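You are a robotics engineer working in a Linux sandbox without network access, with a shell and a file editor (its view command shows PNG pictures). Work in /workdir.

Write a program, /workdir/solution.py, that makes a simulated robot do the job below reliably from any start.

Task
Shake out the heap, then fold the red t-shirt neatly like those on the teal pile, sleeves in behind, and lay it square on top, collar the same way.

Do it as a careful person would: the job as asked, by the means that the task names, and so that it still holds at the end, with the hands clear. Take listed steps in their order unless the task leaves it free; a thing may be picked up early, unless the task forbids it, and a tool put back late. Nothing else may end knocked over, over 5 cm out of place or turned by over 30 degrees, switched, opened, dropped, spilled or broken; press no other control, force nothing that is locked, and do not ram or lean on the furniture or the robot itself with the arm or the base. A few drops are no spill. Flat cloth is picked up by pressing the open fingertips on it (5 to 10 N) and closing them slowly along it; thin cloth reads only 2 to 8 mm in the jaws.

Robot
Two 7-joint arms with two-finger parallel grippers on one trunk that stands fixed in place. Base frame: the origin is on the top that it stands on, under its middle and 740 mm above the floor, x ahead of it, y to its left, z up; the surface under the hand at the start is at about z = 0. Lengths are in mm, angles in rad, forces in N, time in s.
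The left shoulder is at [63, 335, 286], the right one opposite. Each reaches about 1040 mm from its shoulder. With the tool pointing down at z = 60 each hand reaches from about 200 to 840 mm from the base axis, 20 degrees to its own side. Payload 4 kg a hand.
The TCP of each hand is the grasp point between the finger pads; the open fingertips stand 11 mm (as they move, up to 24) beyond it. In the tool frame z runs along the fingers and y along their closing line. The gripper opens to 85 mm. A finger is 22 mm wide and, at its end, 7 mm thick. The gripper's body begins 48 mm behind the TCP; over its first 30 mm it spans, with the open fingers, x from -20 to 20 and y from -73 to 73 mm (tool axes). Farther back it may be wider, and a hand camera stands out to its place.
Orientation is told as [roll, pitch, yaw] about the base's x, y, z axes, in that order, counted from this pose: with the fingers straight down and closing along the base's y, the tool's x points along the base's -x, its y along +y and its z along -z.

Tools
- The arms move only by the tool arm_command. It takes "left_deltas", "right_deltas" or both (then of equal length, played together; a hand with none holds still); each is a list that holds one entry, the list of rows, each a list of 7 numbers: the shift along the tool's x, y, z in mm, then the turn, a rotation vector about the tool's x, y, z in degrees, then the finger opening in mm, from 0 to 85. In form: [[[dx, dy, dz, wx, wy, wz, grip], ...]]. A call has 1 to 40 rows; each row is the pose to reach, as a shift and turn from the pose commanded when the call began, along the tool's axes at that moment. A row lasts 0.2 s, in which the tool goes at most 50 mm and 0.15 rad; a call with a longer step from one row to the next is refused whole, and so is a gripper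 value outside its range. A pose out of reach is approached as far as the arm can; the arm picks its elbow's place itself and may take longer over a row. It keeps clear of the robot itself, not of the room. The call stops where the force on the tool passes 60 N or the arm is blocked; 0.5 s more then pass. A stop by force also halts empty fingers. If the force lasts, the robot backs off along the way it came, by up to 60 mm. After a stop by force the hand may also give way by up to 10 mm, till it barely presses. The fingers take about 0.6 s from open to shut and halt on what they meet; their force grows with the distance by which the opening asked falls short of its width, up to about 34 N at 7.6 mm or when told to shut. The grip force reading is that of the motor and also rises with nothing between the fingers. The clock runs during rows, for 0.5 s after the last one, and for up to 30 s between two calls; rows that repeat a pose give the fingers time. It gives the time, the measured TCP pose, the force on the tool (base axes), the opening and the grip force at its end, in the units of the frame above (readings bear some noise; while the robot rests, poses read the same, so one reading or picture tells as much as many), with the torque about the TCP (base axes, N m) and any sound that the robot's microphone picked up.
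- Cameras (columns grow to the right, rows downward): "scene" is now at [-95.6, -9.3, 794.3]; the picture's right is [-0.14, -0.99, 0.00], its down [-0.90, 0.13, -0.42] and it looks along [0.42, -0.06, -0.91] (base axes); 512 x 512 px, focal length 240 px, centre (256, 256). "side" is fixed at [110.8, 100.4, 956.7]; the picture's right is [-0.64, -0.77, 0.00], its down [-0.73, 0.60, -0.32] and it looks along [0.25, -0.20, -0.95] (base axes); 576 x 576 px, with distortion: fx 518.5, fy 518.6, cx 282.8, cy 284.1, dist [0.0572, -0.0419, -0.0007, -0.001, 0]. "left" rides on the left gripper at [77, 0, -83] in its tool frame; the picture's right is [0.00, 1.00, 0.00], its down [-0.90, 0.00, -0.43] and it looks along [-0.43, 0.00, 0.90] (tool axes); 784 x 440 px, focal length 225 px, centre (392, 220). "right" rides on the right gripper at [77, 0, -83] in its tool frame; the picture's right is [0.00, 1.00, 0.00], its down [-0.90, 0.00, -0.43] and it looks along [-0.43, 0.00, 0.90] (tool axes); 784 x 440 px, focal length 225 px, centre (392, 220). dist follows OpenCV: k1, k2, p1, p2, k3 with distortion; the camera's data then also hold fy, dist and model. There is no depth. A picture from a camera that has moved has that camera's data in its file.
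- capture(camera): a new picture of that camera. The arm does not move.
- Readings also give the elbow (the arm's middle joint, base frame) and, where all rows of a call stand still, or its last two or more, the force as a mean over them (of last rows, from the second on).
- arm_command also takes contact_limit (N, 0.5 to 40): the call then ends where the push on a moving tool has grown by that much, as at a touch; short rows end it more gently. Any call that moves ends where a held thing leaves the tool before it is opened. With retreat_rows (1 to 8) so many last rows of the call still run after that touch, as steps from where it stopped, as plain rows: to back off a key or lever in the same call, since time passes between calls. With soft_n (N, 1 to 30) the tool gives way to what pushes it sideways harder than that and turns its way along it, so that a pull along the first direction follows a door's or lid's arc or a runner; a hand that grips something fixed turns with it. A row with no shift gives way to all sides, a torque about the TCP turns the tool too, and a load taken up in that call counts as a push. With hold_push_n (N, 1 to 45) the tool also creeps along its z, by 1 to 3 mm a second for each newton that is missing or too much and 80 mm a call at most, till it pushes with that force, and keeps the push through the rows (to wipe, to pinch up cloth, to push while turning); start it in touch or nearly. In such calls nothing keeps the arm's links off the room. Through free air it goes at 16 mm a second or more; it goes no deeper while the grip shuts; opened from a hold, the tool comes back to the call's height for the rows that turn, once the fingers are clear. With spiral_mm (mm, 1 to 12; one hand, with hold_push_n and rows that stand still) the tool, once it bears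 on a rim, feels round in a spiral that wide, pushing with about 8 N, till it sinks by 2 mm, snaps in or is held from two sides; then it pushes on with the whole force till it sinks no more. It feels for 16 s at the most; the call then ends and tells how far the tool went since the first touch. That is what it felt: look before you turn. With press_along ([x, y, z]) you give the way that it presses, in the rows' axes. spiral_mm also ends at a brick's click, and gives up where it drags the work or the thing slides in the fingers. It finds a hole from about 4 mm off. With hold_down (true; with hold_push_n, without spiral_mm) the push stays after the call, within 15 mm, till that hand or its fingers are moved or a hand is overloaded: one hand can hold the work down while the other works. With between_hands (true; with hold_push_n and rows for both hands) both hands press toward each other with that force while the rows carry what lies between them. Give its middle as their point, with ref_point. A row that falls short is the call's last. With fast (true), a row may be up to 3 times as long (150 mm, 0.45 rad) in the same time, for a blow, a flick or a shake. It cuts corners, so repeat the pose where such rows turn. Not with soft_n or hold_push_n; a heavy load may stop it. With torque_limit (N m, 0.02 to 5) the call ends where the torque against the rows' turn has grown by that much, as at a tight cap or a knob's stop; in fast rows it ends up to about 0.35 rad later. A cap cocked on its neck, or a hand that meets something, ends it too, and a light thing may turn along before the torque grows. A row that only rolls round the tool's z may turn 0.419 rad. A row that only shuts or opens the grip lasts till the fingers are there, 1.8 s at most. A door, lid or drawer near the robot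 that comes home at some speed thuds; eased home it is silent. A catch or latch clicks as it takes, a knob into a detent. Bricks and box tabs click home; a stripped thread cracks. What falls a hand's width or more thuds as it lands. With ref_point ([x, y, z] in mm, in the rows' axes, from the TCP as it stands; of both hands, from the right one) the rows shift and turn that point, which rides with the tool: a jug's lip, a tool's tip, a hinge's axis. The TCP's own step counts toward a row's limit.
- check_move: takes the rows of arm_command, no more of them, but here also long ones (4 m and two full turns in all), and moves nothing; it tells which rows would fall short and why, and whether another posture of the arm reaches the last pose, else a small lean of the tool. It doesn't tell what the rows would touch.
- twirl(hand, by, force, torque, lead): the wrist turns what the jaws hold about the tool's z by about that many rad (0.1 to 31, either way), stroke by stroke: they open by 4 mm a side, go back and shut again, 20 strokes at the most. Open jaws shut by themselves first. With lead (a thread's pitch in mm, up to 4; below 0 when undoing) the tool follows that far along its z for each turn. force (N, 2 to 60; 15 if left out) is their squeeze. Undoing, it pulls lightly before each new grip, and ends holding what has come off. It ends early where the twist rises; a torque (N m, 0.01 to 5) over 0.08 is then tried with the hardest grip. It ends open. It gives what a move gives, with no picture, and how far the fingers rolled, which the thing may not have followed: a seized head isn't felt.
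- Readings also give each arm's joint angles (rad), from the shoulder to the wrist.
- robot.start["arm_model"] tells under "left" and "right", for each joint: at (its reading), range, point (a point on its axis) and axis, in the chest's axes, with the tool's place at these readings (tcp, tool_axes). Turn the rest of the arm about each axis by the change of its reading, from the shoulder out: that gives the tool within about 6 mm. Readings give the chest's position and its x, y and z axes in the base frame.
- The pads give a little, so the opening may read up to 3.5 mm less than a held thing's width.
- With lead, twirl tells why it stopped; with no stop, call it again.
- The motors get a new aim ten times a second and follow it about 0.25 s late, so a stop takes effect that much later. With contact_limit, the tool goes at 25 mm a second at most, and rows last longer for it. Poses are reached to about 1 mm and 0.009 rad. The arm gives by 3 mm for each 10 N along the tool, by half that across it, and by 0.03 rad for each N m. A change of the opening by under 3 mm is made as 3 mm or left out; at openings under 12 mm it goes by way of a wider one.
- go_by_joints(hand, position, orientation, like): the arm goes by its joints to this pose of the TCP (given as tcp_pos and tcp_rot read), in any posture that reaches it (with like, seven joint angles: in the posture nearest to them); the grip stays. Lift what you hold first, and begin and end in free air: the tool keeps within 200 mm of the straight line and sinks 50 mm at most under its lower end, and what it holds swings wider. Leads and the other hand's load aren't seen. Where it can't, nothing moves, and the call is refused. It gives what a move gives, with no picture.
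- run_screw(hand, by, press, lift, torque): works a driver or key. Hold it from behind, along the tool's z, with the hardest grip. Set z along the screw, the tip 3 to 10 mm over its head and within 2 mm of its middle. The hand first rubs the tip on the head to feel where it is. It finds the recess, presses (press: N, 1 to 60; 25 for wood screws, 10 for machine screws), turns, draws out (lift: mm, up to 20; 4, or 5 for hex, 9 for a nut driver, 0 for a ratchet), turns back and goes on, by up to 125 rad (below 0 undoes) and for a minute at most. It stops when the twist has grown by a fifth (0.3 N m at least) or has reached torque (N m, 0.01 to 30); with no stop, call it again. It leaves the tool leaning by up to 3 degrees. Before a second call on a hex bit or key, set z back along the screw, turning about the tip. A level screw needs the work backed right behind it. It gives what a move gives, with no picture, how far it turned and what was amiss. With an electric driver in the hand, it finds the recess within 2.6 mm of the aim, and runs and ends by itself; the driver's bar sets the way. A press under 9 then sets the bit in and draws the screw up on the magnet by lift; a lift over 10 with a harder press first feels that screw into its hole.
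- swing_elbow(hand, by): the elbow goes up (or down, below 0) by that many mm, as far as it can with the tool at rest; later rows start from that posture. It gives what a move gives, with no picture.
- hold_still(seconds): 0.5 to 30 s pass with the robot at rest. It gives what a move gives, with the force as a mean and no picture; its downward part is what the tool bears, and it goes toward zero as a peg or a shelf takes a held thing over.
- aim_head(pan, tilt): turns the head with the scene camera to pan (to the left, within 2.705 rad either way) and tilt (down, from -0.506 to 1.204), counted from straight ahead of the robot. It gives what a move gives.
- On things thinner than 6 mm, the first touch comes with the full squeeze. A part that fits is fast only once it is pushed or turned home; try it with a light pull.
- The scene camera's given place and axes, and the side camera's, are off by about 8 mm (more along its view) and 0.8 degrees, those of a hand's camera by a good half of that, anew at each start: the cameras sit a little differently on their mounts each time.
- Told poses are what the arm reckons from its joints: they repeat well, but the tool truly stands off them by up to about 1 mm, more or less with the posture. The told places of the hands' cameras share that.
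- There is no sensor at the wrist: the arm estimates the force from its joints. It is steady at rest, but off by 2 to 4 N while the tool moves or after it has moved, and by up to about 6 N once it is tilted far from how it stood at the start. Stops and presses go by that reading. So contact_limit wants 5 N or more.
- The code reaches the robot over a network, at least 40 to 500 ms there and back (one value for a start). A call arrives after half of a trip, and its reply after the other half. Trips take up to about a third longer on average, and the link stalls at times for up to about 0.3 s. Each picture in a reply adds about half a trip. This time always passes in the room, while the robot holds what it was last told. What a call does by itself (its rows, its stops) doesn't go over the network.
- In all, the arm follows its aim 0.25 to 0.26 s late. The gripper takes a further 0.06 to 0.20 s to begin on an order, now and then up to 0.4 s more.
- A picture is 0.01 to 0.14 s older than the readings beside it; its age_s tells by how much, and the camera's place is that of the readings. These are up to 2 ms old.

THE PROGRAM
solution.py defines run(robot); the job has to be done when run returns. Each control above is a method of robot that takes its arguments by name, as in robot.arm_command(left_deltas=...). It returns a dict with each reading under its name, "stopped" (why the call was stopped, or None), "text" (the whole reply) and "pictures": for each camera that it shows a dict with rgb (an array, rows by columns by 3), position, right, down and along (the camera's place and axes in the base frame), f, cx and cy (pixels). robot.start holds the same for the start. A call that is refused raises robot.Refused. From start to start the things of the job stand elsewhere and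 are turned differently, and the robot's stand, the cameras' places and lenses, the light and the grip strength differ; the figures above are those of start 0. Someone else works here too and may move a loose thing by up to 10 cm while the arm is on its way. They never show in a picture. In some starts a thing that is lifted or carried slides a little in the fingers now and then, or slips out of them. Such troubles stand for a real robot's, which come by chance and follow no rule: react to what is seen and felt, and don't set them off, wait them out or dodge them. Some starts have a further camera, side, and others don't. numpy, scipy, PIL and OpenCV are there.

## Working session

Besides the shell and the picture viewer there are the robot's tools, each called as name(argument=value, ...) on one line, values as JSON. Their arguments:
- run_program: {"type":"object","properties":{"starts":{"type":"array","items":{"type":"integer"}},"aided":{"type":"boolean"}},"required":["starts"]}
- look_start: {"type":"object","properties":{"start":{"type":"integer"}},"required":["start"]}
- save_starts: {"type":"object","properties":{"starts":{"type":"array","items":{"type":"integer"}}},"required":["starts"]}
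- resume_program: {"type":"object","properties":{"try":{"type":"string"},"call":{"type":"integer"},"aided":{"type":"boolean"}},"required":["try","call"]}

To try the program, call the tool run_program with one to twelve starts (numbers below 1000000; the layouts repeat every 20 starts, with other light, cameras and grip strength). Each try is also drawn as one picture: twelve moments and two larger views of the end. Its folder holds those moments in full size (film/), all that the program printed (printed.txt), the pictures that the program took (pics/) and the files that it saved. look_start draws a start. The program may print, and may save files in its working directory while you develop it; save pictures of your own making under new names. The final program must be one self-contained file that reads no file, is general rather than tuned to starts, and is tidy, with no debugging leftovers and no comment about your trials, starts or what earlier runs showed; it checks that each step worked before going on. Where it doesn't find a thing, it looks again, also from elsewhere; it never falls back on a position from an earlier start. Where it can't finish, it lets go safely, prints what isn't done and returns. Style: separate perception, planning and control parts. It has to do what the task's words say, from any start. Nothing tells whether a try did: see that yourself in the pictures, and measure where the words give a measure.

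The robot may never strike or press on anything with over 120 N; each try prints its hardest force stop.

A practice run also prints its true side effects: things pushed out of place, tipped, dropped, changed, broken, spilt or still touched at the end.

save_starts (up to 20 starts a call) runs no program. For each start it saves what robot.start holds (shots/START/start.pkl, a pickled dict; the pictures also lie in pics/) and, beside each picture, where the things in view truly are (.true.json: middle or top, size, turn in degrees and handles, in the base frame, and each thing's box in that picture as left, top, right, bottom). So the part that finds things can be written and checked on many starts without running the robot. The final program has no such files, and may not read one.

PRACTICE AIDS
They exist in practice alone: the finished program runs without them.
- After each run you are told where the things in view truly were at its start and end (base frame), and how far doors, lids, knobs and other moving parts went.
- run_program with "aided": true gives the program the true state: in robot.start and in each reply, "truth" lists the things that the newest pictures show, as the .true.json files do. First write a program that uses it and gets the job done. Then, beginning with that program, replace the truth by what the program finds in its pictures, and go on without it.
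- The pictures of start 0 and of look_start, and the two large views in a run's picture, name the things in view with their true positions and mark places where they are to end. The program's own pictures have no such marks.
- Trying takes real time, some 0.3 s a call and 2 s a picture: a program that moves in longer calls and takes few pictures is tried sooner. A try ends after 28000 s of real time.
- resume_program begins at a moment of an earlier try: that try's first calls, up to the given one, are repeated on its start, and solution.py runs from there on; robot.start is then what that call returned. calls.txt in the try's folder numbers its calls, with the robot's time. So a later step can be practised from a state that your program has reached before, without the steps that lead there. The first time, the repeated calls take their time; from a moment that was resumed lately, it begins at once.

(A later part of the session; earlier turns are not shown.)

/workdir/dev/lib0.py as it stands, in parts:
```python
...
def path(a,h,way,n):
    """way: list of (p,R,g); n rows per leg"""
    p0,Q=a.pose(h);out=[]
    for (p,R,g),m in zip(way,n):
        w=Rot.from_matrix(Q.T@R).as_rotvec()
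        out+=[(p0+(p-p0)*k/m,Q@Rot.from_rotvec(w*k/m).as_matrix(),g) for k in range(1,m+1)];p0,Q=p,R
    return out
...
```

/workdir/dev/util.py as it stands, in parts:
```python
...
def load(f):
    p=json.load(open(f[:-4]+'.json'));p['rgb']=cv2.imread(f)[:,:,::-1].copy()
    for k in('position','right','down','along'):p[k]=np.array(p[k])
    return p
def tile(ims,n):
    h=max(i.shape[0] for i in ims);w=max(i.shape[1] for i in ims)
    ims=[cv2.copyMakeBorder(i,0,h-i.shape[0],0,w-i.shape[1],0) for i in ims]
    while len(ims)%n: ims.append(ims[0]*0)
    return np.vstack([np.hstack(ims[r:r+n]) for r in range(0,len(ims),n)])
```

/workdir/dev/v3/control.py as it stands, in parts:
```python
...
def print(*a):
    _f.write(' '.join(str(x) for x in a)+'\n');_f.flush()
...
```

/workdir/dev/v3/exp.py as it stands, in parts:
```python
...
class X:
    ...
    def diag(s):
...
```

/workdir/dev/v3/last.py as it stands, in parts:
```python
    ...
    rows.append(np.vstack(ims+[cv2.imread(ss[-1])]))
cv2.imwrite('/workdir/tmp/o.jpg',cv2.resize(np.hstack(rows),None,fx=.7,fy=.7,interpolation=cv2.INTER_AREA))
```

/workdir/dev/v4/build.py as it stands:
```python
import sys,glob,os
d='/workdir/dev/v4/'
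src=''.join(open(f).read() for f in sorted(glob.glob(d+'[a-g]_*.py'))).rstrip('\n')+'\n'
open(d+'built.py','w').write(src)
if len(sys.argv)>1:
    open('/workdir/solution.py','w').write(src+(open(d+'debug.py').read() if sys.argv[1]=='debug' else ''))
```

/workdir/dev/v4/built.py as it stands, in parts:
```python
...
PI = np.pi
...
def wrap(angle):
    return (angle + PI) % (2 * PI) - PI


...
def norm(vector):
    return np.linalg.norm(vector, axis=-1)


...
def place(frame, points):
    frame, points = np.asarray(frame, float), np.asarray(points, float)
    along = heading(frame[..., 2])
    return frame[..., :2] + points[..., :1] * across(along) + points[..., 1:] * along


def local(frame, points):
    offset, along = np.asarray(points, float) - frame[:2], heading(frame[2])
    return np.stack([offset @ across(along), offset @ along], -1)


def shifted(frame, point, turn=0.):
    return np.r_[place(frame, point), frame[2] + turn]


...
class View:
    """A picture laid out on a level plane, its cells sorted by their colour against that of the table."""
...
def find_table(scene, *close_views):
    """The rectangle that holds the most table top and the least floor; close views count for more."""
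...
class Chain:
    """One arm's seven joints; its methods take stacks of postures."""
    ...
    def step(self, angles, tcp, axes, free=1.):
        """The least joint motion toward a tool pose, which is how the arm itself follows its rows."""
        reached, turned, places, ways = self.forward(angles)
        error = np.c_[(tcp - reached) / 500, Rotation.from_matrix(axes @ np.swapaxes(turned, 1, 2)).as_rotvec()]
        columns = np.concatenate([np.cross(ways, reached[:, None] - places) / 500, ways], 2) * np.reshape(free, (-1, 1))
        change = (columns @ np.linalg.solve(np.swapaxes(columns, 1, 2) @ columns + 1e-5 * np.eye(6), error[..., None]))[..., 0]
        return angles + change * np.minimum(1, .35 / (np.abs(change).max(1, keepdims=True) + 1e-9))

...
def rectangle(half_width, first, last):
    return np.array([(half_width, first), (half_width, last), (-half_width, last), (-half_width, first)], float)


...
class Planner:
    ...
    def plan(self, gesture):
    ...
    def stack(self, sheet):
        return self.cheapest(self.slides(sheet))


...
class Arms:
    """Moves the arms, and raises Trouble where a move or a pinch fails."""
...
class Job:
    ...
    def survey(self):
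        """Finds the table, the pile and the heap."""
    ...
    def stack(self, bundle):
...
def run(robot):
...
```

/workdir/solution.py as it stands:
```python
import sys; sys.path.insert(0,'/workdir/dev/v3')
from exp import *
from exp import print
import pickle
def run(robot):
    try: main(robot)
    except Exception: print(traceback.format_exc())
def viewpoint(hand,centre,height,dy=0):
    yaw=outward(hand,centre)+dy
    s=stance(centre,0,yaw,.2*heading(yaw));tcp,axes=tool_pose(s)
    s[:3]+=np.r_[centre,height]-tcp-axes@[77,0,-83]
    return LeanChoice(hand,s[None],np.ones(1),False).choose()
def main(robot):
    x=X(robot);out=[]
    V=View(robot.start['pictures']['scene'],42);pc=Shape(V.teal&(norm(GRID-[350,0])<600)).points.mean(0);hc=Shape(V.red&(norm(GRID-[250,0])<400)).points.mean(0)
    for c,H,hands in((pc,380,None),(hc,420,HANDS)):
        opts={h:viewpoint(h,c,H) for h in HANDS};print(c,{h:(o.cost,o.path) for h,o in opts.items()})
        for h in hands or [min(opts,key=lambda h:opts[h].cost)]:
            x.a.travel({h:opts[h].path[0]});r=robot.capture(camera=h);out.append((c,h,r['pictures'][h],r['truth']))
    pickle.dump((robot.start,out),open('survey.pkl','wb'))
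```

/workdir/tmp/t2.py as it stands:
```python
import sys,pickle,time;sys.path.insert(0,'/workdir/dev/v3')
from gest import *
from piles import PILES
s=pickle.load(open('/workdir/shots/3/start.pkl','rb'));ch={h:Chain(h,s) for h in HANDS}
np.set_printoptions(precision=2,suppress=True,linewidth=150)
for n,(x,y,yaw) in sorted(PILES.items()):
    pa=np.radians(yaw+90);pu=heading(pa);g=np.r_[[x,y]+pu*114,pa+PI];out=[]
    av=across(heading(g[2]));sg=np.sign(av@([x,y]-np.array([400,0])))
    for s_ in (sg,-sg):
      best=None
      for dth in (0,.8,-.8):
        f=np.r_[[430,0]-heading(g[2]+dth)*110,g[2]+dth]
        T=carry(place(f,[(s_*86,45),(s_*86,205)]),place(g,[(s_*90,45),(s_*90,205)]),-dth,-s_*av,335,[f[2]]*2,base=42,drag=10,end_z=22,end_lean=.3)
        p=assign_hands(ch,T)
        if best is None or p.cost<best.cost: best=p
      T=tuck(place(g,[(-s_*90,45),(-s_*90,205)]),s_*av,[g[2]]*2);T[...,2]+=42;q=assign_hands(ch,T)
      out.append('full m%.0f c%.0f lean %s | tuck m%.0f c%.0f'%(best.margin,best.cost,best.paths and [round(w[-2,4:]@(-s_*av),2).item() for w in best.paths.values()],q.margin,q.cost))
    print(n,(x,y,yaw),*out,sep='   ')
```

```bash
cd /workdir/dev/v3; cat exp.py | head -150; ls /workdir/runs | tail -40; ls /workdir/shots; cat /tmp/t2.py
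```

```text
from control import *
from control import print
from see import *
from gest import *
import os,traceback
v=lambda *a:np.array(a,float)
def start_no(): return int(os.getcwd().split('start')[-1].split('_')[0])
def px(P): return np.stack([(LEFT-P[...,1])/CELL,(FAR-P[...,0])/CELL],-1)
class Body:
    def __init__(s,shape,frame):
        frame=np.array(frame,float)
        for _ in range(3):
            q=local(frame,shape.points);L=np.percentile(q[np.abs(q[:,0])<50,1],99.5)
            band=q[(q[:,1]>L-90)&(q[:,1]<L-25),0]
        s.frame=frame;s.shape=shape
    def hem(s,a):
        q=local(s.frame,s.shape.points);return q[np.abs(q[:,0]-a)<10,1].max()
    def top(s,a):
        q=local(s.frame,s.shape.points);return q[np.abs(q[:,0]-a)<4,1].min()
    def side(s,sg,d0,d1):
        o=local(s.frame,s.shape.points);return sg*np.median([(sg*o[np.abs(o[:,1]-d)<3,0]).max() for d in np.linspace(d0,d1,7)])
    def align(s,offset=0):
        for _ in range(3):
            L=s.hem(0);m=(s.side(1,L-80,L-25)+s.side(-1,L-80,L-25))/2-offset
            s.frame[2]+=np.arctan2(m,L-50)
        return s
class X:
    def __init__(s,robot):
        s.r=robot;s.a=Arms(robot);s.n=0;s.t=None;s.truth(robot.start)
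    def truth(s,r):
        for t in r.get('truth',[]):
            if 'neck' in t: s.t=t
            elif t['centre'][2]>25: s.pile=t
    def cap(s,cam):
        r=s.r.capture(camera=cam);s.truth(r);print('#%d'%(s.r._n-1),cam,{k:s.t[k] for k in('own_corners','neck','lies_open','top_z','corners')});return r['pictures'][cam]
    def look(s,tag,c=(440,-50),z=380,h=4,hand='right'):
        o='left' if hand=='right' else 'right'
        s.a.travel({hand:lean_to_reach(hand,stance(v(*c)+[20,0],z,0,(.1,0))[None])[0]});s.a.stay([hand],[85]*2,what='open')
        return s.see(s.cap(hand),tag,c,h)
    def see(s,pic,tag,c=(440,-50),h=4):
        V=View(pic,h);S=Shape(V.red|V.yellow)
        g=np.stack(np.meshgrid(np.arange(c[0]+300,c[0]-300,-1.),np.arange(c[1]+300,c[1]-300,-1.),[h],indexing='ij'),-1)[:,:,0]
        s.im=cv2.remap(pic['rgb'],(project(pic,g)-.5).astype(np.float32),None,cv2.INTER_CUBIC)[:,:,::-1].copy();s.c=v(*c)
        s.n+=1;s.name='s%d.png'%s.n;cv2.putText(s.im,'%s z%d o%.2f'%(tag,s.t['top_z'],s.t['lies_open']),(5,590),0,.9,(0,0,0),2);cv2.imwrite(s.name,s.im)
        s.V=V;s.S=S;return S
    def mark(s,P):
        for p in np.atleast_2d(P): cv2.circle(s.im,(int(s.c[1]+300-p[1]),int(s.c[0]+300-p[0])),6,(255,0,0),-1)
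        cv2.imwrite(s.name,s.im)
    def collar(s,expect=None):
        c=collar_candidates(s.S)
        c=[k for k in c if norm(place(k[1],(0,27))-s.t['neck'][:2])<35 and (expect is None or abs(wrap(k[1][2]-expect[2]))<.4)]
        print('collar',c[:1],expect)
        if c and c[0][0]<5: return c[0][1]
        if expect is None: raise Trouble('no collar')
        return np.array(expect)
    def plan(s,tracks,hands=None,release=True):
        T=np.array(tracks,float)
        if release:
            back=np.zeros((len(T),1,6));back[:,0,:3]=-40*tool_pose(T[:,-1])[1][...,2]
            T=np.concatenate([T,T[:,-1:]+back],1)
        return assign_hands(s.a.chains,T,hands)
    def do(s,plan,what,opening=35,height=7,step=45,shake=None,release=True,wide=32,peek=None,push=7):
        W=plan.paths;print('GESTURE',what,W and list(W),'clearance %.0f cost %.0f'%(plan.margin,plan.cost))
        if plan.margin<-5: raise Trouble('tight')
        if s.n: s.mark([w[0,:2] for w in W.values()])
        s.a.travel({h:w[0] for h,w in W.items()},plan.postures)
        s.a.pinch({h:w[1] for h,w in W.items()},opening,height,push)
        k=plan.marks[shake or peek or 0];e=plan.marks[-2] if release else plan.marks[-1]
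        if shake or peek:
            s.a.follow({h:w[2:k+1] for h,w in W.items()},step,what=what)
        if peek: s.cap('scene')
        if shake:
            d=np.r_[unit(sum(w[e,:2]-w[k,:2] for w in W.values())),0,0,0,0]
            s.a.send({h:w[k]+np.outer([60,-10,60,-10,60,0,0],d) for h,w in W.items()},fast=True,what='shake')
        s.a.follow({h:w[k+1:e+1] for h,w in W.items()},step,what=what)
        if release:
            s.a.send({h:w[e]+np.outer([0,0,.3,1],w[-2]-w[e]) for h,w in W.items()},wide,what='release')
            s.a.follow({h:w[-1:] for h,w in W.items()},what='rise')
        return W
    def begin(s):
        s.r.aim_head(pan=0,tilt=0.95);s.heap(v(200,-50))
    def heap(s,c):
        m=True
        for o in(v(90,-90),v(90,90)):
            s.a.travel({'right':lean_to_reach('right',stance(c+o,300,0)[None])[0]});V=View(s.cap('right'),4);m=m&(V.red|V.yellow)
        s.S=Shape(m)
    def letgo(s):
        a=s.a
        for h in HANDS: a.resync(h)
        held=[h for h in HANDS if a.opening[h]==0]
        if held:
            a.follow({h:lean_to_reach(h,np.array([np.r_[a.at[h][:2],min(a.at[h][2],90),a.at[h][3],0,0]])) for h in held},what='lower');a.stay(held,[35]*3)
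        a.follow({h:[hover(a.at[h])] for h in HANDS},what='up')
    def diag(s):
        a=s.a
        for p,u in corner_candidates(s.S):
            y=azimuth(u)
            plan=s.plan([[stance(p,0,y),stance(p+[60,0],200,y),stance((420,190),510,y),stance((420,150),450,y),stance((420,-40),190,y),stance((420,-270),30,y)]],['right'],False)
            if plan.margin>10 and plan.cost<15 and all(norm(p-q)>25 for q in s.tried): break
        s.tried.append(p)
        s.do(plan,'draw',release=False)
        V=View(s.cap('scene'),5);S=Shape(V.red|V.yellow);B=S.points
        d=norm(B-v(420,-270));p,u=step_inside(S,B[d>d.max()-6].mean(0),16);L=norm(p-v(420,-270))/2;yl=wrap(azimuth(u)*2)/2
        sp=stance(p,0,yl);a.go_by_joints('left',hover(sp),a.chains['left'].postures(hover(sp),[-.3])[0])
        a.pinch({'left':sp});yr=a.at['right'][3]
        a.follow({h:lean_to_reach(h,np.array([(x,g*L-30,z,y,0,0) for x,z in((420,330),(560,320),(560,250),(420,80),(290,12))])) for h,g,y in(('left',1,yl),('right',-1,yr))},what='diag')
        s.held=np.array([a.at[h][:2] for h in HANDS])
        a.send({h:a.at[h]+np.outer([0,0,12,40,80,110],[0,0,1,0,0,0]) for h in HANDS},32,what='release');return 'diag'
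    def lay(s,P,th0,hang,inset,yaws,flips,centre,what):
        w=norm(P[0]-P[1])/2+2;opts=[]
        for k in flips:
          for th in(1.6,1.9,-1.6,-1.9):
            goal=np.r_[v(*centre)-heading(th)*220,th]
            opts.append(s.plan(carry(P,place(goal,[(k*w,inset),(-k*w,inset)]),wrap(th+(0 if k>0 else PI)-th0),heading(th),hang,yaws,lead=heading(th0)*.6,drag=10)))
        W=s.do(min(opts,key=lambda p:p.cost),what,shake=4);s.held=np.array([w[-3,:2] for w in W.values()]);return what
    def flatten(s,A=128,centre=(440,-40),need_up=False):
        s.tried=[];s.held=None;what='start'
        for attempt in range(8):
          try:
            if attempt: s.look(what)
            c=collar_candidates(s.S)[0];h=hem_candidates(s.S)[0];up=s.V.yellow[s.S.mask>0].sum()>40 if attempt else False;area=s.S.area/147e3
            print('STATE collar %.1f hem %.1f area %.2f up %s'%(c[0],h[0],area,up))
            if area<.45 or s.held is None:
                if attempt: s.heap(s.S.points.mean(0))
                what=s.diag()
            elif c[0]<3.6 and h[0]<9 and area>.8 and (up or not need_up): return Body(s.S,c[1]).align(),up
            elif c[0]<3.6 and not (area>.8 and h[0]<9):
                f=c[1];b=Body(s.S,f);G=np.array([(g*A,b.top(g*A)+14) for g in(1,-1)]);d=G[:,1].mean()
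                what=s.lay(place(f,G),f[2],440-d,d,[f[2]-.35,f[2]+.35],[1],centre,'spread')
            elif h[0]<9:
                f=h[1];b=Body(s.S,f);G=[b.side(g,20,70)-g*24 for g in(1,-1)]
                what=s.lay(place(f,[(a,b.top(a)+14) for a in G]),f[2],425,15,[f[2]+PI/2]*2,[1 if up else -1],centre,'hem')
            else:
                C=corner_candidates(s.S,16);n=across(unit(s.held[1]-s.held[0]))
                far=max(C,key=lambda k:abs((k[0]-s.held[0])@n));ends=[min(C,key=lambda k:norm(k[0]-p)) for p in s.held];o=min(ends,key=lambda k:abs(norm(k[0]-far[0])-330))
                P=np.array([far[0],o[0]]);u=across(unit(P[1]-P[0]))
                if u@(s.S.points.mean(0)-P[0])<0: P=P[::-1];u=-u
                what=s.lay(P,azimuth(u),450,0,[azimuth(u)+PI/2]*2,[1],centre,'corners')
          except Trouble as e:
            print('TROUBLE',e);s.letgo();what='trouble'
        raise Trouble('not flat')

def pop():
    import fcntl
    with open('/workdir/tmp/queue.txt','r+') as f:
        fcntl.flock(f,fcntl.LOCK_EX);L=f.read().strip().split('\n');f.seek(0);f.truncate();f.write('\n'.join(L[1:]))
    print('VARIANT',L[0]);return eval('dict(%s)'%L[0])
010_start18
010_start3
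010_start4
010_start5
010_start6
010_start7
011_start17
012_start17
013_start0
013_start10
013_start12
013_start14
013_start16
013_start17
013_start18
013_start3
013_start4
013_start5
013_start6
013_start7
014_start0
015_start0
016_start0
017_start0
018_start0
019_start0
020_start0
021_start0
022_start100
022_start101
022_start102
022_start104
022_start108
022_start109
022_start110
022_start111
022_start113
022_start115
022_start117
022_start119
0
1
10
11
12
13
14
15
16
17
18
19
2
3
4
5
6
7
8
9
import sys; sys.path.insert(0,'/workdir/dev/v4');sys.path.insert(0,'/workdir/dev')
import pickle,glob,time,re
from built import *
from util import load
np.set_printoptions(suppress=True,linewidth=200,precision=0)
T=Box(np.array([340,130,0.]),np.array([1200,800.]))
for n in (0,3,4,6,5,7,10,12,14,16,17,18):
    d=f'/workdir/runs/013_start{n}';log=open(d+'/log.txt').read()
    caps=re.findall(r"#(\d+) (right|left) (\{.*\})",log);fs=sorted(glob.glob(d+'/pics/*_right.png')+glob.glob(d+'/pics/*_left.png'));fs=[f for f in fs if '/000_' not in f]
    for k,(f,c) in enumerate(list(zip(fs,caps))[2:]):
        t=eval(c[2]);s=View(load(f),4 if t['lies_open']>.4 else 15,T).shirt();col=s.collar(6);cg=s.collar();hem=s.hem()
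        err=lambda c:None if c is None else int(norm(place(c,(0,27))-t['neck'][:2]))
        line='%d.%d o%.2f A%.2f cut%d em%.2f col %s/%s hem %d'%(n,k+1,t['lies_open'],s.area/SHIRT_AREA,s.cut_off,s.emblem_share,err(cg),err(col),hem is not None)
        if t['lies_open']>.8 and cg is not None:
            S=Sheet(s,cg);L=S.length;line+=' L%d hemw %d mid %d sq %.2f'%(L,S.width(L-80,L-25),S.middle(L-80,L-25),s.squared(cg[2])-cg[2])+(' em%s'%local(cg,s.emblem) if s.emblem is not None else '')
        elif n in(0,3,4,6) and col is not None and err(col)<30 and k>1:
            S=oblong(s,col[2]);L=S.length;line+=' L%d col%s'%(L,local(S.frame,col[:2]))+''.join('\n      %s'%S.edge(g,40,L-15) for g in(1,-1))+(' em%s'%local(S.frame,s.emblem) if s.emblem is not None else '')
        print(line)
```

```bash
cd /workdir/dev/v4; cat ../v3/fit0.py | head -30; cat ../v3/control.py | head -40; ls /workdir/runs/022_start100; python3 - <<'E'
import pickle
d=pickle.load(open('/workdir/runs/022_start100/survey.pkl','rb'));print(type(d), d.keys() if hasattr(d,'keys') else len(d))
import json
print(open('/workdir/shots/4/pics/000_scene.true.json').read()[:2500])
E
```

```text
from motion import *
import time
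_f=open('log.txt','w')
def print(*a):
    _f.write(' '.join(str(x) for x in a)+'\n');_f.flush()
def MODEL(robot):
    import pickle
    return robot.start if 'arm_model' in robot.start else pickle.load(open('/workdir/shots/%d/start.pkl'%(int(__import__('re').search(r'start(\d+)',__import__('os').getcwd())[1])%20),'rb'))
DOWN = np.diag([-1., 1., -1.])


class Trouble(Exception):
    pass


class Arms:
    def __init__(self, robot):
        self.robot, self.state = robot, robot.start
        self.at, self.opening = {}, {hand: min(85., self.state[hand + '_grip_width']) for hand in HANDS}
        self.chains = {hand: Chain(hand, MODEL(robot)) for hand in HANDS}
        for hand in HANDS:
            self.resync(hand)

    def log(s,t0,what):
        st=s.state
        print('#%d %s real %.1f clk %.1f'%(s.robot._n-1,what,time.time()-t0,st['clock']),st['stopped'] or '',*['%s %s F%s w%s/%s'%(h[0],[round(x) for x in st[h+'_tcp_pos']],[round(x) for x in st[h+'_wrist_force']],st[h+'_grip_width'],st[h+'_grasp_force']) for h in HANDS])
        print('      q',*[[round(x,2) for x in st[h+'_joint angles']] for h in HANDS])
        for l in st['text'].split('\n'):
            if not l.startswith(('left_','right_','clock','chest','head')) and 'allow a turn' not in l: print('    !',l)

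    def measured(self, hand):
        return np.array(self.state[hand + '_tcp_pos'], float), Rotation.from_euler('xyz', self.state[hand + '_tcp_rot']).as_matrix() @ DOWN

    def resync(self, hand):
        tcp, axes = self.measured(hand)
        fingers = axes[:, 2]
        lean = unit(fingers[:2]) * np.arccos(np.clip(-fingers[2], -1, 1))
        yaw = azimuth(Rotation.from_rotvec([-lean[1], lean[0], 0]).apply(axes[:, 0]))
        now = np.r_[tcp + TIP * fingers, yaw, lean]
        now[3] = outward(hand, now) + wrap(yaw - outward(hand, now))
calls.txt
film
film.png
log.txt
pics
printed.txt
solution.py
survey.pkl
<class 'tuple'> 2
{"time_s": 0.0, "things": [{"name": "small red t-shirt", "centre": [196.0, -40.0, 33.0], "corners": [[142.0, 56.0, 6.0], [99.0, -28.0, 8.0], [240.0, -154.0, 9.0], [282.0, -101.0, 42.0]], "top_z": 109.0, "own_corners": [[121.0, -44.0, 2.0], [182.0, -39.0, 2.0], [236.0, -142.0, 1.0], [141.0, 30.0, 1.0]], "lies_open": 0.19, "neck": [279.0, -53.0, 9.0], "box": [217, 272, 269, 330]}, {"name": "folded teal t-shirt", "centre": [335.0, 443.0, 31.0], "size": [189.0, 229.0, 21.0], "yaw": 99.0, "tilt": 0, "foot_top_z": [21.0, 42.0], "box": [75, 267, 131, 332]}, {"name": "folded teal t-shirt", "centre": [335.0, 435.0, 10.0], "size": [189.0, 229.0, 21.0], "yaw": 96.0, "tilt": 0, "foot_top_z": [-2.0, 22.0], "box": [93, 268, 134, 331]}]}cat: ../v3/fit0.py: No such file or directory
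```

```bash
cd /workdir/dev/v4; find /workdir/dev -name 'fit0*' | head; cat > mock.py <<'E'
import sys,os,pickle,glob,json,time,numpy as np,cv2
sys.path[:0]=['/workdir/dev/v4','/workdir/dev']
import built as B
from built import *
np.set_printoptions(suppress=True,linewidth=200,precision=2)
n=int(sys.argv[1])
R0=np.diag([-1.,1,-1])
def ori(r=0,p=0,y=0): return Rotation.from_euler('xyz',[r,p,y]).as_matrix()@R0
def rpy(R): return [float(a) for a in Rotation.from_matrix(R@R0).as_euler('xyz')]
H=[(0,14),(30,10),(53,0),(63,14),(90,26),(140,40),(240,110),(205,190),(158,175),(158,430)]
FLAT=np.array(H+[(-a,d) for a,d in H[:0:-1]],float)
def clip(P,lo,hi,L=999): return np.c_[np.clip(P[:,0],lo,hi),np.minimum(P[:,1],L)]
class M:
    class Refused(Exception): pass
    def __init__(s):
        s.start=pickle.load(open(f'/workdir/shots/{n}/start.pkl','rb'));s.st=dict(s.start);s._n=1;s.st['text']='';s.st['stopped']=None
        T=json.load(open(f'/workdir/shots/{n}/pics/000_scene.true.json'))['things'];s.table=find_table(View(s.start['pictures']['scene'],0.))
        t=[t for t in T if 'neck' not in t and t['centre'][2]>25][0];s.pile=shifted(np.r_[t['centre'][:2],np.radians(t['yaw']-90)],(0,-108))
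        s.shape=np.array([t for t in T if 'neck' in t][0]['corners'])[:,:2];s.em=None;s.rows=0;s.joints=0
    def aim_head(s,**k): return s.st
    def go_by_joints(s,hand,position,orientation,like):
        s.joints+=1;s.st=dict(s.st);s.st[hand+'_tcp_pos']=position;s.st[hand+'_tcp_rot']=orientation;s.st[hand+'_joint angles']=like;return s.st
    def arm_command(s,**k):
        s.st=dict(s.st)
        for h in('left','right'):
            if h+'_deltas' in k:
                r=np.array(k[h+'_deltas'][0]);d=np.diff(np.vstack([np.zeros(7),r]),axis=0);Rr=Rotation.from_rotvec(np.radians(np.vstack([np.zeros(3),r[:,3:6]])))
                f=3 if k.get('fast') else 1
                assert np.linalg.norm(d[:,:3],axis=1).max()<=50*f and (Rr[:-1].inv()*Rr[1:]).magnitude().max()<=.15*f,(d,)
                Q=ori(*s.st[h+'_tcp_rot']);p0=np.array(s.st[h+'_tcp_pos']);s.st[h+'_tcp_pos']=(p0+Q@r[-1,:3]).tolist();s.st[h+'_tcp_rot']=rpy(Q@Rr[-1].as_matrix())
                q=np.array([s.st[h+'_joint angles']]);c=Chain(h,s.start)
                for row,R in zip(r,Rr[1:]):
                    for _ in range(2): q=c.step(q,p0+Q@row[:3],Q@R.as_matrix())
                s.st[h+'_joint angles']=q[0].tolist();s.st[h+'_grip_width']=max(3.,r[-1,6])
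        s.rows+=len(r)
        return s.st
    def capture(s,camera):
        if camera=='scene': return s.start
        im=np.zeros((1600,1600,3),np.uint8);im[:]=(120,90,60)
        px=lambda P:np.round(np.stack([800-P[:,1],1100-P[:,0]],-1)).astype(np.int32)
        cv2.fillPoly(im,[px(place(s.table.frame,rectangle(s.table.size[0]/2,-s.table.size[1]/2,s.table.size[1]/2)))],(200,200,200))
        cv2.fillPoly(im,[px(place(s.pile,clip(FLAT,-90,90,216)))],(40,140,140))
        cv2.fillPoly(im,[px(s.shape)],(200,70,60))
        if s.em is not None: cv2.circle(im,px(s.em[None])[0].tolist(),33,(240,200,40),-1)
        return {'pictures':{camera:dict(rgb=im,position=np.array([300,0,1e5]),right=np.array([0,-1.,0]),down=np.array([-1.,0,0]),along=np.array([0,0,-1.]),f=1e5,cx=800,cy=800)}}
m=M();old=B.Arms.perform;t0=time.process_time()
def perform(self,plan):
    global t0
    g=plan.gesture;r0,j0=m.rows,m.joints;t=time.process_time()-t0;old(self,plan);t0=time.process_time()
    print('%-12s cpu %4.1f cost %5.0f motion %5.0f hands %-10s centre %s angle %4.0f rows %d joints %d'%(g.name,t,plan.cost,plan.motion.cost,''.join(h[0] for h in plan.motion.paths),g.centre.round(),np.degrees(wrap(g.angle)),m.rows-r0,m.joints-j0))
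    f=np.r_[g.centre,g.angle];m.em=None
    if g.name=='draw': m.shape=place(f,[(0,260),(60,0),(0,-220),(-50,0)])
    elif g.name=='stretch': m.shape=place(f,[(240,-145),(0,150),(-240,-145)])
    elif g.name=='corners': m.shape=place(shifted(f,(0,-220)),clip(FLAT,-170,170,350))
    elif g.name=='spread': f=shifted(f,(0,-215));m.shape=place(f,FLAT);m.em=place(f,(0,150))
    elif g.name=='first side':
        side=np.sign(local(f,g.tracks[:,-1,:2].mean(0))[0])*-1;m.f=f=shifted(f,(-side*60,-215));m.shape=place(f,clip(FLAT,-92,999)*[side,1])
    elif g.name=='second side': m.shape=place(m.f,clip(FLAT,-92,92))
    elif g.name=='cross fold': f=shifted(m.f,(0,430),PI);m.shape=place(f,clip(FLAT,-92,92,215));m.em=place(f,(0,145))
    elif g.name=='stack': f=m.pile;m.shape=place(f,clip(FLAT,-92,92,215));m.em=place(f,(0,145))
    if g.name not in('draw','stretch','corners'): pass
    cv2.polylines(pic,[px(m.shape)],True,(0,0,255),1)
    for tr in g.tracks:
        if g.name in('first side','stack','second side','cross fold'): cv2.polylines(pic,[px(tr)],False,{'f':(255,0,0),'s':(0,160,0),'c':(0,0,0)}[g.name[0]],1)
px=lambda P:np.round(np.stack([800-P[:,1],950-P[:,0]],-1)/3).astype(np.int32)
pic=cv2.resize(m.capture('left')['pictures']['left']['rgb'][150:1250,:,::-1],None,fx=1/3,fy=1/3)
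B.Arms.perform=perform
B.ROUNDS=1
print('START',n,m.table.frame,m.table.size,m.pile)
B.run(m)
cv2.imwrite(f'/workdir/tmp/mock{n}.png',pic)
E
python3 build.py; python3 mock.py 0
```

```text
/workdir/dev/fit0.py
/workdir/dev/__pycache__/fit0.cpython-313.pycTraceback (most recent call last):
  File "/workdir/dev/v4/mock.py", line 46, in <module>
    m=M();old=B.Arms.perform;t0=time.process_time()
  File "/workdir/dev/v4/mock.py", line 18, in __init__
    t=[t for t in T if 'neck' not in t and t['centre'][2]>25][0];s.pile=shifted(np.r_[t['centre'][:2],np.radians(t['yaw']-90)],(0,-108))
      ~~~~~~~~~~~~~~~~~~~~~~~~~~~~~~~~~~~~~~~~~~~~~~~~~~~~~~~^^^
IndexError: list index out of range
```

```bash
cd /workdir/dev/v4; python3 - <<'E'
import json,glob
for n in range(20):
    out=[]
    for f in sorted(glob.glob(f'/workdir/shots/{n}/pics/*.true.json')):
        T=json.load(open(f))['things'];out+=[(t['centre'],t.get('yaw')) for t in T if 'neck' not in t and t['centre'][2]>25]
    print(n,out[:1])
E
cat /workdir/solution.py | tail -40
```

```text
0 []
1 [([298.0, -350.0, 31.0], -110.0)]
2 [([449.0, -285.0, 31.0], -29.0)]
3 []
4 [([335.0, 443.0, 31.0], 99.0)]
5 [([343.0, 419.0, 31.0], 72.0)]
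6 []
7 [([344.0, 374.0, 31.0], 118.0)]
8 [([459.0, -317.0, 31.0], -26.0)]
9 [([488.0, -411.0, 31.0], -35.0)]
10 [([356.0, 338.0, 31.0], 70.0)]
11 [([440.0, -305.0, 31.0], -33.0)]
12 [([351.0, 407.0, 31.0], 118.0)]
13 [([296.0, -418.0, 31.0], -99.0)]
14 [([347.0, 346.0, 31.0], 64.0)]
15 []
16 []
17 []
18 []
19 [([362.0, 350.0, 31.0], 69.0)]
import sys; sys.path.insert(0,'/workdir/dev/v3')
from exp import *
from exp import print
import pickle
def run(robot):
    try: main(robot)
    except Exception: print(traceback.format_exc())
def viewpoint(hand,centre,height,dy=0):
    yaw=outward(hand,centre)+dy
    s=stance(centre,0,yaw,.2*heading(yaw));tcp,axes=tool_pose(s)
    s[:3]+=np.r_[centre,height]-tcp-axes@[77,0,-83]
    return LeanChoice(hand,s[None],np.ones(1),False).choose()
def main(robot):
    x=X(robot);out=[]
    V=View(robot.start['pictures']['scene'],42);pc=Shape(V.teal&(norm(GRID-[350,0])<600)).points.mean(0);hc=Shape(V.red&(norm(GRID-[250,0])<400)).points.mean(0)
    for c,H,hands in((pc,380,None),(hc,420,HANDS)):
        opts={h:viewpoint(h,c,H) for h in HANDS};print(c,{h:(o.cost,o.path) for h,o in opts.items()})
        for h in hands or [min(opts,key=lambda h:opts[h].cost)]:
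            x.a.travel({h:opts[h].path[0]});r=robot.capture(camera=h);out.append((c,h,r['pictures'][h],r['truth']))
    pickle.dump((robot.start,out),open('survey.pkl','wb'))
```

```bash
cd /workdir/dev/v4; cat ../v3/piles.py | head -20; python3 - <<'E'
import re
s=open('mock.py').read()
s=s.replace("t=[t for t in T if 'neck' not in t and t['centre'][2]>25][0];","t=([t for t in T if 'neck' not in t and t['centre'][2]>25]+[dict(centre=[345,450],yaw={0:80,3:115,6:65}.get(n,95))])[0];")
open('mock.py','w').write(s)
E
python3 mock.py 0
```

```text
import json,glob,numpy as np
PILES={}
for n in range(20):
    for f in glob.glob(f'/workdir/shots/{n}/pics/*.true.json'):
        for t in json.load(open(f))['things']:
            if 'neck' not in t and t['centre'][2]>25: PILES[n]=(t['centre'][0],t['centre'][1],t['yaw'])
PILES.update({0:(342,458,103),3:(334,429,110),6:(341,444,86),16:(352,387,107),17:(351,417,64),18:(346,386,108)})
START 0 [345. 123.   0.] [1206.  798.] [238.64 468.75  -0.17]
draw         cpu  2.1 cost     3 motion     3 hands r          centre [520.  -5.] angle   90 rows 63 joints 1
stretch      cpu  1.6 cost     3 motion     1 hands lr         centre [445. -80.] angle -180 rows 52 joints 2
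corners      cpu  2.2 cost    21 motion    19 hands lr         centre [420. -15.] angle  -90 rows 61 joints 2
spread       cpu  2.2 cost     9 motion     7 hands lr         centre [420. -15.] angle  -90 rows 60 joints 2
first side   cpu  8.3 cost    13 motion     9 hands lr         centre [453.  -8.] angle -150 rows 49 joints 2
second side  cpu  0.3 cost     0 motion     0 hands lr         centre [439.  15.] angle -150 rows 25 joints 2
cross fold   cpu  0.4 cost    12 motion    12 hands rl         centre [326. -12.] angle   30 rows 33 joints 2
stack        cpu  0.5 cost    20 motion    18 hands rl         centre [344. 449.] angle  -10 rows 37 joints 2
The red t-shirt lies folded on the pile.
```

```bash
cd /workdir/dev/v4; python3 - <<'E'
s=open('mock.py').read()
s=s.replace("[dict(centre=[345,450],yaw={0:80,3:115,6:65}.get(n,95))]","[dict(centre=PILES.get(n,(345,420,90))[:2],yaw=PILES.get(n,(0,0,90))[2])]").replace("n=int(sys.argv[1])","n=int(sys.argv[1]);sys.path.append('/workdir/dev/v3');from piles import PILES")
open('mock.py','w').write(s)
E
export OMP_NUM_THREADS=1 OPENBLAS_NUM_THREADS=1; time (seq 0 19 | xargs -P2 -I{} sh -c 'python3 mock.py {} > /workdir/tmp/mock{}.txt 2>&1'); for n in 1 13 2 8 9 11 3 7 10 14; do cat /workdir/tmp/mock$n.txt | cut -c1-130; done
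```

```text
START 1 [321. -72.   0.] [1188.  750.] [ 399.49 -386.94   -3.49]
draw         cpu  1.7 cost     2 motion     2 hands r          centre [520.  -5.] angle   90 rows 56 joints 2
stretch      cpu  1.4 cost     3 motion     1 hands lr         centre [445. -80.] angle -180 rows 52 joints 2
corners      cpu  2.1 cost    22 motion    18 hands lr         centre [428.  47.] angle  -60 rows 57 joints 2
spread       cpu  2.3 cost     8 motion     7 hands lr         centre [420. -15.] angle  -90 rows 64 joints 2
first side   cpu  6.9 cost     6 motion     2 hands lr         centre [394. -36.] angle  -75 rows 49 joints 2
second side  cpu  0.3 cost     0 motion     0 hands lr         centre [419. -30.] angle  -75 rows 25 joints 2
cross fold   cpu  0.3 cost    10 motion    10 hands rl         centre [ 480. -129.] angle  105 rows 33 joints 2
stack        cpu  0.4 cost    20 motion    17 hands rl         centre [ 297. -350.] angle  160 rows 29 joints 2
The red t-shirt lies folded on the pile.
START 13 [ 333.08 -176.45    0.02] [1182.  804.] [ 402.67 -434.89   -3.3 ]
draw         cpu  1.9 cost     2 motion     2 hands r          centre [520.  -5.] angle   90 rows 60 joints 2
stretch      cpu  1.5 cost     3 motion     1 hands lr         centre [445. -80.] angle -180 rows 52 joints 2
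corners      cpu  2.5 cost    21 motion    19 hands lr         centre [420. -15.] angle  -90 rows 61 joints 2
spread       cpu  2.8 cost     9 motion     7 hands lr         centre [420. -15.] angle  -90 rows 60 joints 2
first side   cpu 10.5 cost     6 motion     2 hands lr         centre [394. -36.] angle  -75 rows 49 joints 2
second side  cpu  0.3 cost     0 motion     0 hands lr         centre [419. -30.] angle  -75 rows 25 joints 2
cross fold   cpu  0.4 cost    10 motion    10 hands rl         centre [ 480. -129.] angle  105 rows 33 joints 2
stack        cpu  0.5 cost    36 motion    31 hands rl         centre [ 295. -418.] angle  171 rows 44 joints 2
The red t-shirt lies folded on the pile.
START 2 [ 276.79 -114.16    0.77] [1212.  840.] [ 501.36 -190.54   -2.08]
draw         cpu  1.7 cost     3 motion     3 hands r          centre [ 261. -405.] angle  105 rows 66 joints 2
stretch      cpu  1.2 cost     6 motion     3 hands lr         centre [387.  32.] angle -150 rows 56 joints 2
corners      cpu  1.9 cost    34 motion    19 hands lr         centre [364.   6.] angle  -75 rows 65 joints 2
spread       cpu  1.4 cost    13 motion     8 hands lr         centre [344.   6.] angle  -75 rows 60 joints 2
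first side   cpu  6.6 cost    47 motion    25 hands lr         centre [396. -26.] angle   15 rows 56 joints 2
second side  cpu  0.3 cost     0 motion     0 hands rl         centre [389.  -1.] angle   15 rows 25 joints 2
cross fold   cpu  0.3 cost    10 motion    10 hands lr         centre [488.  60.] angle -165 rows 33 joints 2
stack        cpu  0.7 cost    64 motion    29 hands rl         centre [ 448. -286.] angle -119 rows 63 joints 2
The red t-shirt lies folded on the pile.
START 8 [ 270.3  -110.31    0.79] [1194.  846.] [ 506.34 -219.93   -2.02]
draw         cpu  2.3 cost     2 motion     2 hands r          centre [ 261. -385.] angle  105 rows 66 joints 2
stretch      cpu  2.6 cost     7 motion     4 hands lr         centre [427.  -8.] angle -150 rows 52 joints 2
corners      cpu  1.9 cost    28 motion    20 hands lr         centre [344. -14.] angle  -75 rows 65 joints 2
spread       cpu  2.1 cost    11 motion     8 hands lr         centre [344.   6.] angle  -75 rows 60 joints 2
first side   cpu 11.0 cost    14 motion     9 hands lr         centre [380.  46.] angle    0 rows 53 joints 2
second side  cpu  0.3 cost     1 motion     1 hands lr         centre [380.  19.] angle   -0 rows 26 joints 2
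cross fold   cpu  0.6 cost     2 motion     2 hands lr         centre [491. -15.] angle  180 rows 33 joints 2
stack        cpu  1.0 cost    70 motion    37 hands rl         centre [ 458. -318.] angle -116 rows 63 joints 2
The red t-shirt lies folded on the pile.
START 9 [ 259.69 -180.31    0.79] [1206.  804.] [ 549.95 -322.53   -2.18]
draw         cpu  2.3 cost     2 motion     2 hands r          centre [ 259. -395.] angle  -75 rows 60 joints 2
stretch      cpu  2.0 cost     8 motion     5 hands lr         centre [433. -52.] angle   30 rows 62 joints 2
draw         cpu  1.2 cost     3 motion     3 hands r          centre [ 261. -405.] angle  105 rows 66 joints 1
stretch      cpu  1.9 cost     8 motion     5 hands lr         centre [433. -52.] angle   30 rows 62 joints 2
draw         cpu  1.3 cost     3 motion     3 hands r          centre [ 261. -405.] angle  105 rows 66 joints 1
stretch      cpu  1.8 cost     8 motion     5 hands lr         centre [433. -52.] angle   30 rows 62 joints 2
draw         cpu  1.2 cost     3 motion     3 hands r          centre [ 261. -405.] angle  105 rows 66 joints 1
stretch      cpu  1.8 cost     8 motion     5 hands lr         centre [433. -52.] angle   30 rows 62 joints 2
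draw         cpu  1.2 cost     3 motion     3 hands r          centre [ 261. -405.] angle  105 rows 66 joints 1
stretch      cpu  1.9 cost     8 motion     5 hands lr         centre [433. -52.] angle   30 rows 62 joints 2
draw         cpu  1.2 cost     3 motion     3 hands r          centre [ 261. -405.] angle  105 rows 66 joints 1
stretch      cpu  1.9 cost     8 motion     5 hands lr         centre [433. -52.] angle   30 rows 62 joints 2
draw         cpu  1.2 cost     3 motion     3 hands r          centre [ 261. -405.] angle  105 rows 66 joints 1
stretch      cpu  1.8 cost     8 motion     5 hands lr         centre [433. -52.] angle   30 rows 62 joints 2
Not done: the shirt is not shaken out, folded or laid on the pile (the shirt does not lie flat).
START 11 [ 291.51 -123.04    0.79] [1194.  810.] [ 498.82 -214.42   -2.15]
draw         cpu  2.4 cost     3 motion     2 hands r          centre [ 241. -365.] angle  105 rows 66 joints 2
stretch      cpu  1.4 cost     7 motion     3 hands lr         centre [387.  12.] angle -150 rows 52 joints 2
corners      cpu  1.8 cost    32 motion    21 hands lr         centre [344. -14.] angle  -75 rows 65 joints 2
spread       cpu  1.1 cost    12 motion     8 hands lr         centre [344.   6.] angle  -75 rows 60 joints 2
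first side   cpu 11.3 cost    25 motion    15 hands lr         centre [408.  33.] angle  -60 rows 49 joints 2
second side  cpu  0.4 cost     0 motion     0 hands lr         centre [385.  19.] angle  -60 rows 25 joints 2
cross fold   cpu  0.3 cost    11 motion    11 hands lr         centre [411. -94.] angle  120 rows 33 joints 3
stack        cpu  0.3 cost    52 motion    35 hands rl         centre [ 439. -306.] angle -123 rows 39 joints 2
The red t-shirt lies folded on the pile.
START 3 [342. 120.   0.] [1188.  792.] [232.51 392.06   0.35]
draw         cpu  1.7 cost     2 motion     2 hands r          centre [520.  -5.] angle   90 rows 60 joints 1
stretch      cpu  1.4 cost     3 motion     1 hands lr         centre [445. -80.] angle -180 rows 52 joints 2
corners      cpu  1.9 cost    21 motion    19 hands lr         centre [420. -15.] angle  -90 rows 61 joints 2
spread       cpu  2.2 cost     9 motion     7 hands lr         centre [420. -15.] angle  -90 rows 60 joints 2
first side   cpu  8.0 cost    22 motion    18 hands lr         centre [ 480. -126.] angle -180 rows 58 joints 2
second side  cpu  0.2 cost     0 motion     0 hands rl         centre [ 480. -100.] angle  180 rows 25 joints 2
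cross fold   cpu  0.4 cost     6 motion     6 hands rl         centre [369. -67.] angle    0 rows 33 joints 2
stack        cpu  0.5 cost    13 motion    11 hands rl         centre [334. 428.] angle   20 rows 40 joints 2
The red t-shirt lies folded on the pile.
START 7 [333. 144.   0.] [1236.  774.] [248.64 323.3    0.49]
draw         cpu  1.7 cost     3 motion     3 hands r          centre [520.  -5.] angle   90 rows 63 joints 1
stretch      cpu  1.7 cost     3 motion     1 hands lr         centre [445. -80.] angle -180 rows 52 joints 2
corners      cpu  2.7 cost    21 motion    15 hands lr         centre [428.   7.] angle  -60 rows 58 joints 2
spread       cpu  2.9 cost     8 motion     7 hands lr         centre [420. -15.] angle  -90 rows 60 joints 2
first side   cpu 13.2 cost    19 motion    14 hands lr         centre [480.  34.] angle -180 rows 55 joints 2
second side  cpu  0.3 cost     0 motion     0 hands lr         centre [480.  60.] angle  180 rows 25 joints 2
cross fold   cpu  0.5 cost    12 motion    12 hands rl         centre [369.  93.] angle    0 rows 33 joints 2
stack        cpu  0.4 cost     6 motion     5 hands rl         centre [344. 373.] angle   28 rows 30 joints 2
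The red t-shirt lies folded on the pile.
START 10 [336. 141.   0.] [1206.  780.] [254.51 374.94  -0.35]
draw         cpu  2.2 cost     3 motion     3 hands r          centre [520.  -5.] angle   90 rows 63 joints 1
stretch      cpu  1.7 cost     3 motion     1 hands lr         centre [445. -80.] angle -180 rows 52 joints 2
corners      cpu  2.6 cost    21 motion    19 hands lr         centre [420. -55.] angle  -90 rows 61 joints 2
spread       cpu  3.0 cost     9 motion     8 hands lr         centre [420. -35.] angle  -90 rows 60 joints 2
first side   cpu 10.3 cost    19 motion    14 hands lr         centre [480.  34.] angle -180 rows 55 joints 2
second side  cpu  0.3 cost     0 motion     0 hands lr         centre [480.  60.] angle  180 rows 25 joints 2
cross fold   cpu  0.5 cost    11 motion    11 hands rl         centre [369.  93.] angle    0 rows 33 joints 2
stack        cpu  0.5 cost     7 motion     7 hands rl         centre [356. 337.] angle  -20 rows 27 joints 2
The red t-shirt lies folded on the pile.
START 14 [342. 129.   0.] [1194.  792.] [249.93 393.34  -0.45]
draw         cpu  2.5 cost     2 motion     2 hands r          centre [520.  -5.] angle   90 rows 60 joints 1
stretch      cpu  1.8 cost     3 motion     1 hands lr         centre [445. -80.] angle -180 rows 52 joints 2
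corners      cpu  2.4 cost    21 motion    19 hands lr         centre [420. -55.] angle  -90 rows 61 joints 2
spread       cpu  2.7 cost     9 motion     8 hands lr         centre [420. -35.] angle  -90 rows 60 joints 2
first side   cpu 12.7 cost    19 motion    14 hands lr         centre [480.  34.] angle -180 rows 55 joints 2
second side  cpu  0.4 cost     0 motion     0 hands lr         centre [480.  60.] angle  180 rows 25 joints 2
cross fold   cpu  0.4 cost    12 motion    12 hands rl         centre [369.  93.] angle    0 rows 33 joints 2
stack        cpu  0.5 cost     8 motion     7 hands rl         centre [347. 345.] angle  -26 rows 27 joints 2
The red t-shirt lies folded on the pile.
real	3m54.099s
user	7m21.739s
sys	0m11.171s
```

```bash
cd /workdir/dev/v4; python3 - <<'E'
import sys;sys.path.insert(0,'/workdir/dev')
from util import *
ims=[]
for n in (0,3,7,1,13,2,8,9,11):
    im=cv2.imread(f'/workdir/tmp/mock{n}.png');cv2.putText(im,str(n),(5,20),0,.7,(255,255,255),2);ims.append(im)
cv2.imwrite('/workdir/tmp/o.jpg',tile(ims,3))
E
grep -h -E "Not done|Error|START" /workdir/tmp/mock*.txt | cut -c1-100
```

```text
START 0 [345. 123.   0.] [1206.  798.] [236.77 433.71   0.23]
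START 1 [321. -72.   0.] [1188.  750.] [ 399.49 -386.94   -3.49]
START 10 [336. 141.   0.] [1206.  780.] [254.51 374.94  -0.35]
START 11 [ 291.51 -123.04    0.79] [1194.  810.] [ 498.82 -214.42   -2.15]
START 12 [324. 108.   0.] [1176.  756.] [255.64 356.3    0.49]
START 13 [ 333.08 -176.45    0.02] [1182.  804.] [ 402.67 -434.89   -3.3 ]
START 14 [342. 129.   0.] [1194.  792.] [249.93 393.34  -0.45]
START 15 [339. 144.   0.] [1224.  786.] [237. 420.   0.]
START 16 [331.27 136.17   0.03] [1230.  816.] [248.72 355.42   0.3 ]
START 17 [354. 111.   0.] [1218.  816.] [253.93 464.34  -0.45]
START 18 [333. 135.   0.] [1194.  774.] [243.29 352.63   0.31]
START 19 [345. 138.   0.] [1212.  798.] [261.17 388.7   -0.37]
START 2 [ 276.79 -114.16    0.77] [1212.  840.] [ 501.36 -190.54   -2.08]
START 3 [342. 120.   0.] [1188.  792.] [232.51 392.06   0.35]
START 4 [345. 135.   0.] [1218.  798.] [228.33 426.11   0.16]
START 5 [327. 156.   0.] [1212.  762.] [240.29 452.37  -0.31]
START 6 [351. 156.   0.] [1212.  810.] [233.26 451.53  -0.07]
START 7 [333. 144.   0.] [1236.  774.] [248.64 323.3    0.49]
START 8 [ 270.3  -110.31    0.79] [1194.  846.] [ 506.34 -219.93   -2.02]
START 9 [ 259.69 -180.31    0.79] [1206.  804.] [ 549.95 -322.53   -2.18]
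Not done: the shirt is not shaken out, folded or laid on the pile (the shirt does not lie flat).
```

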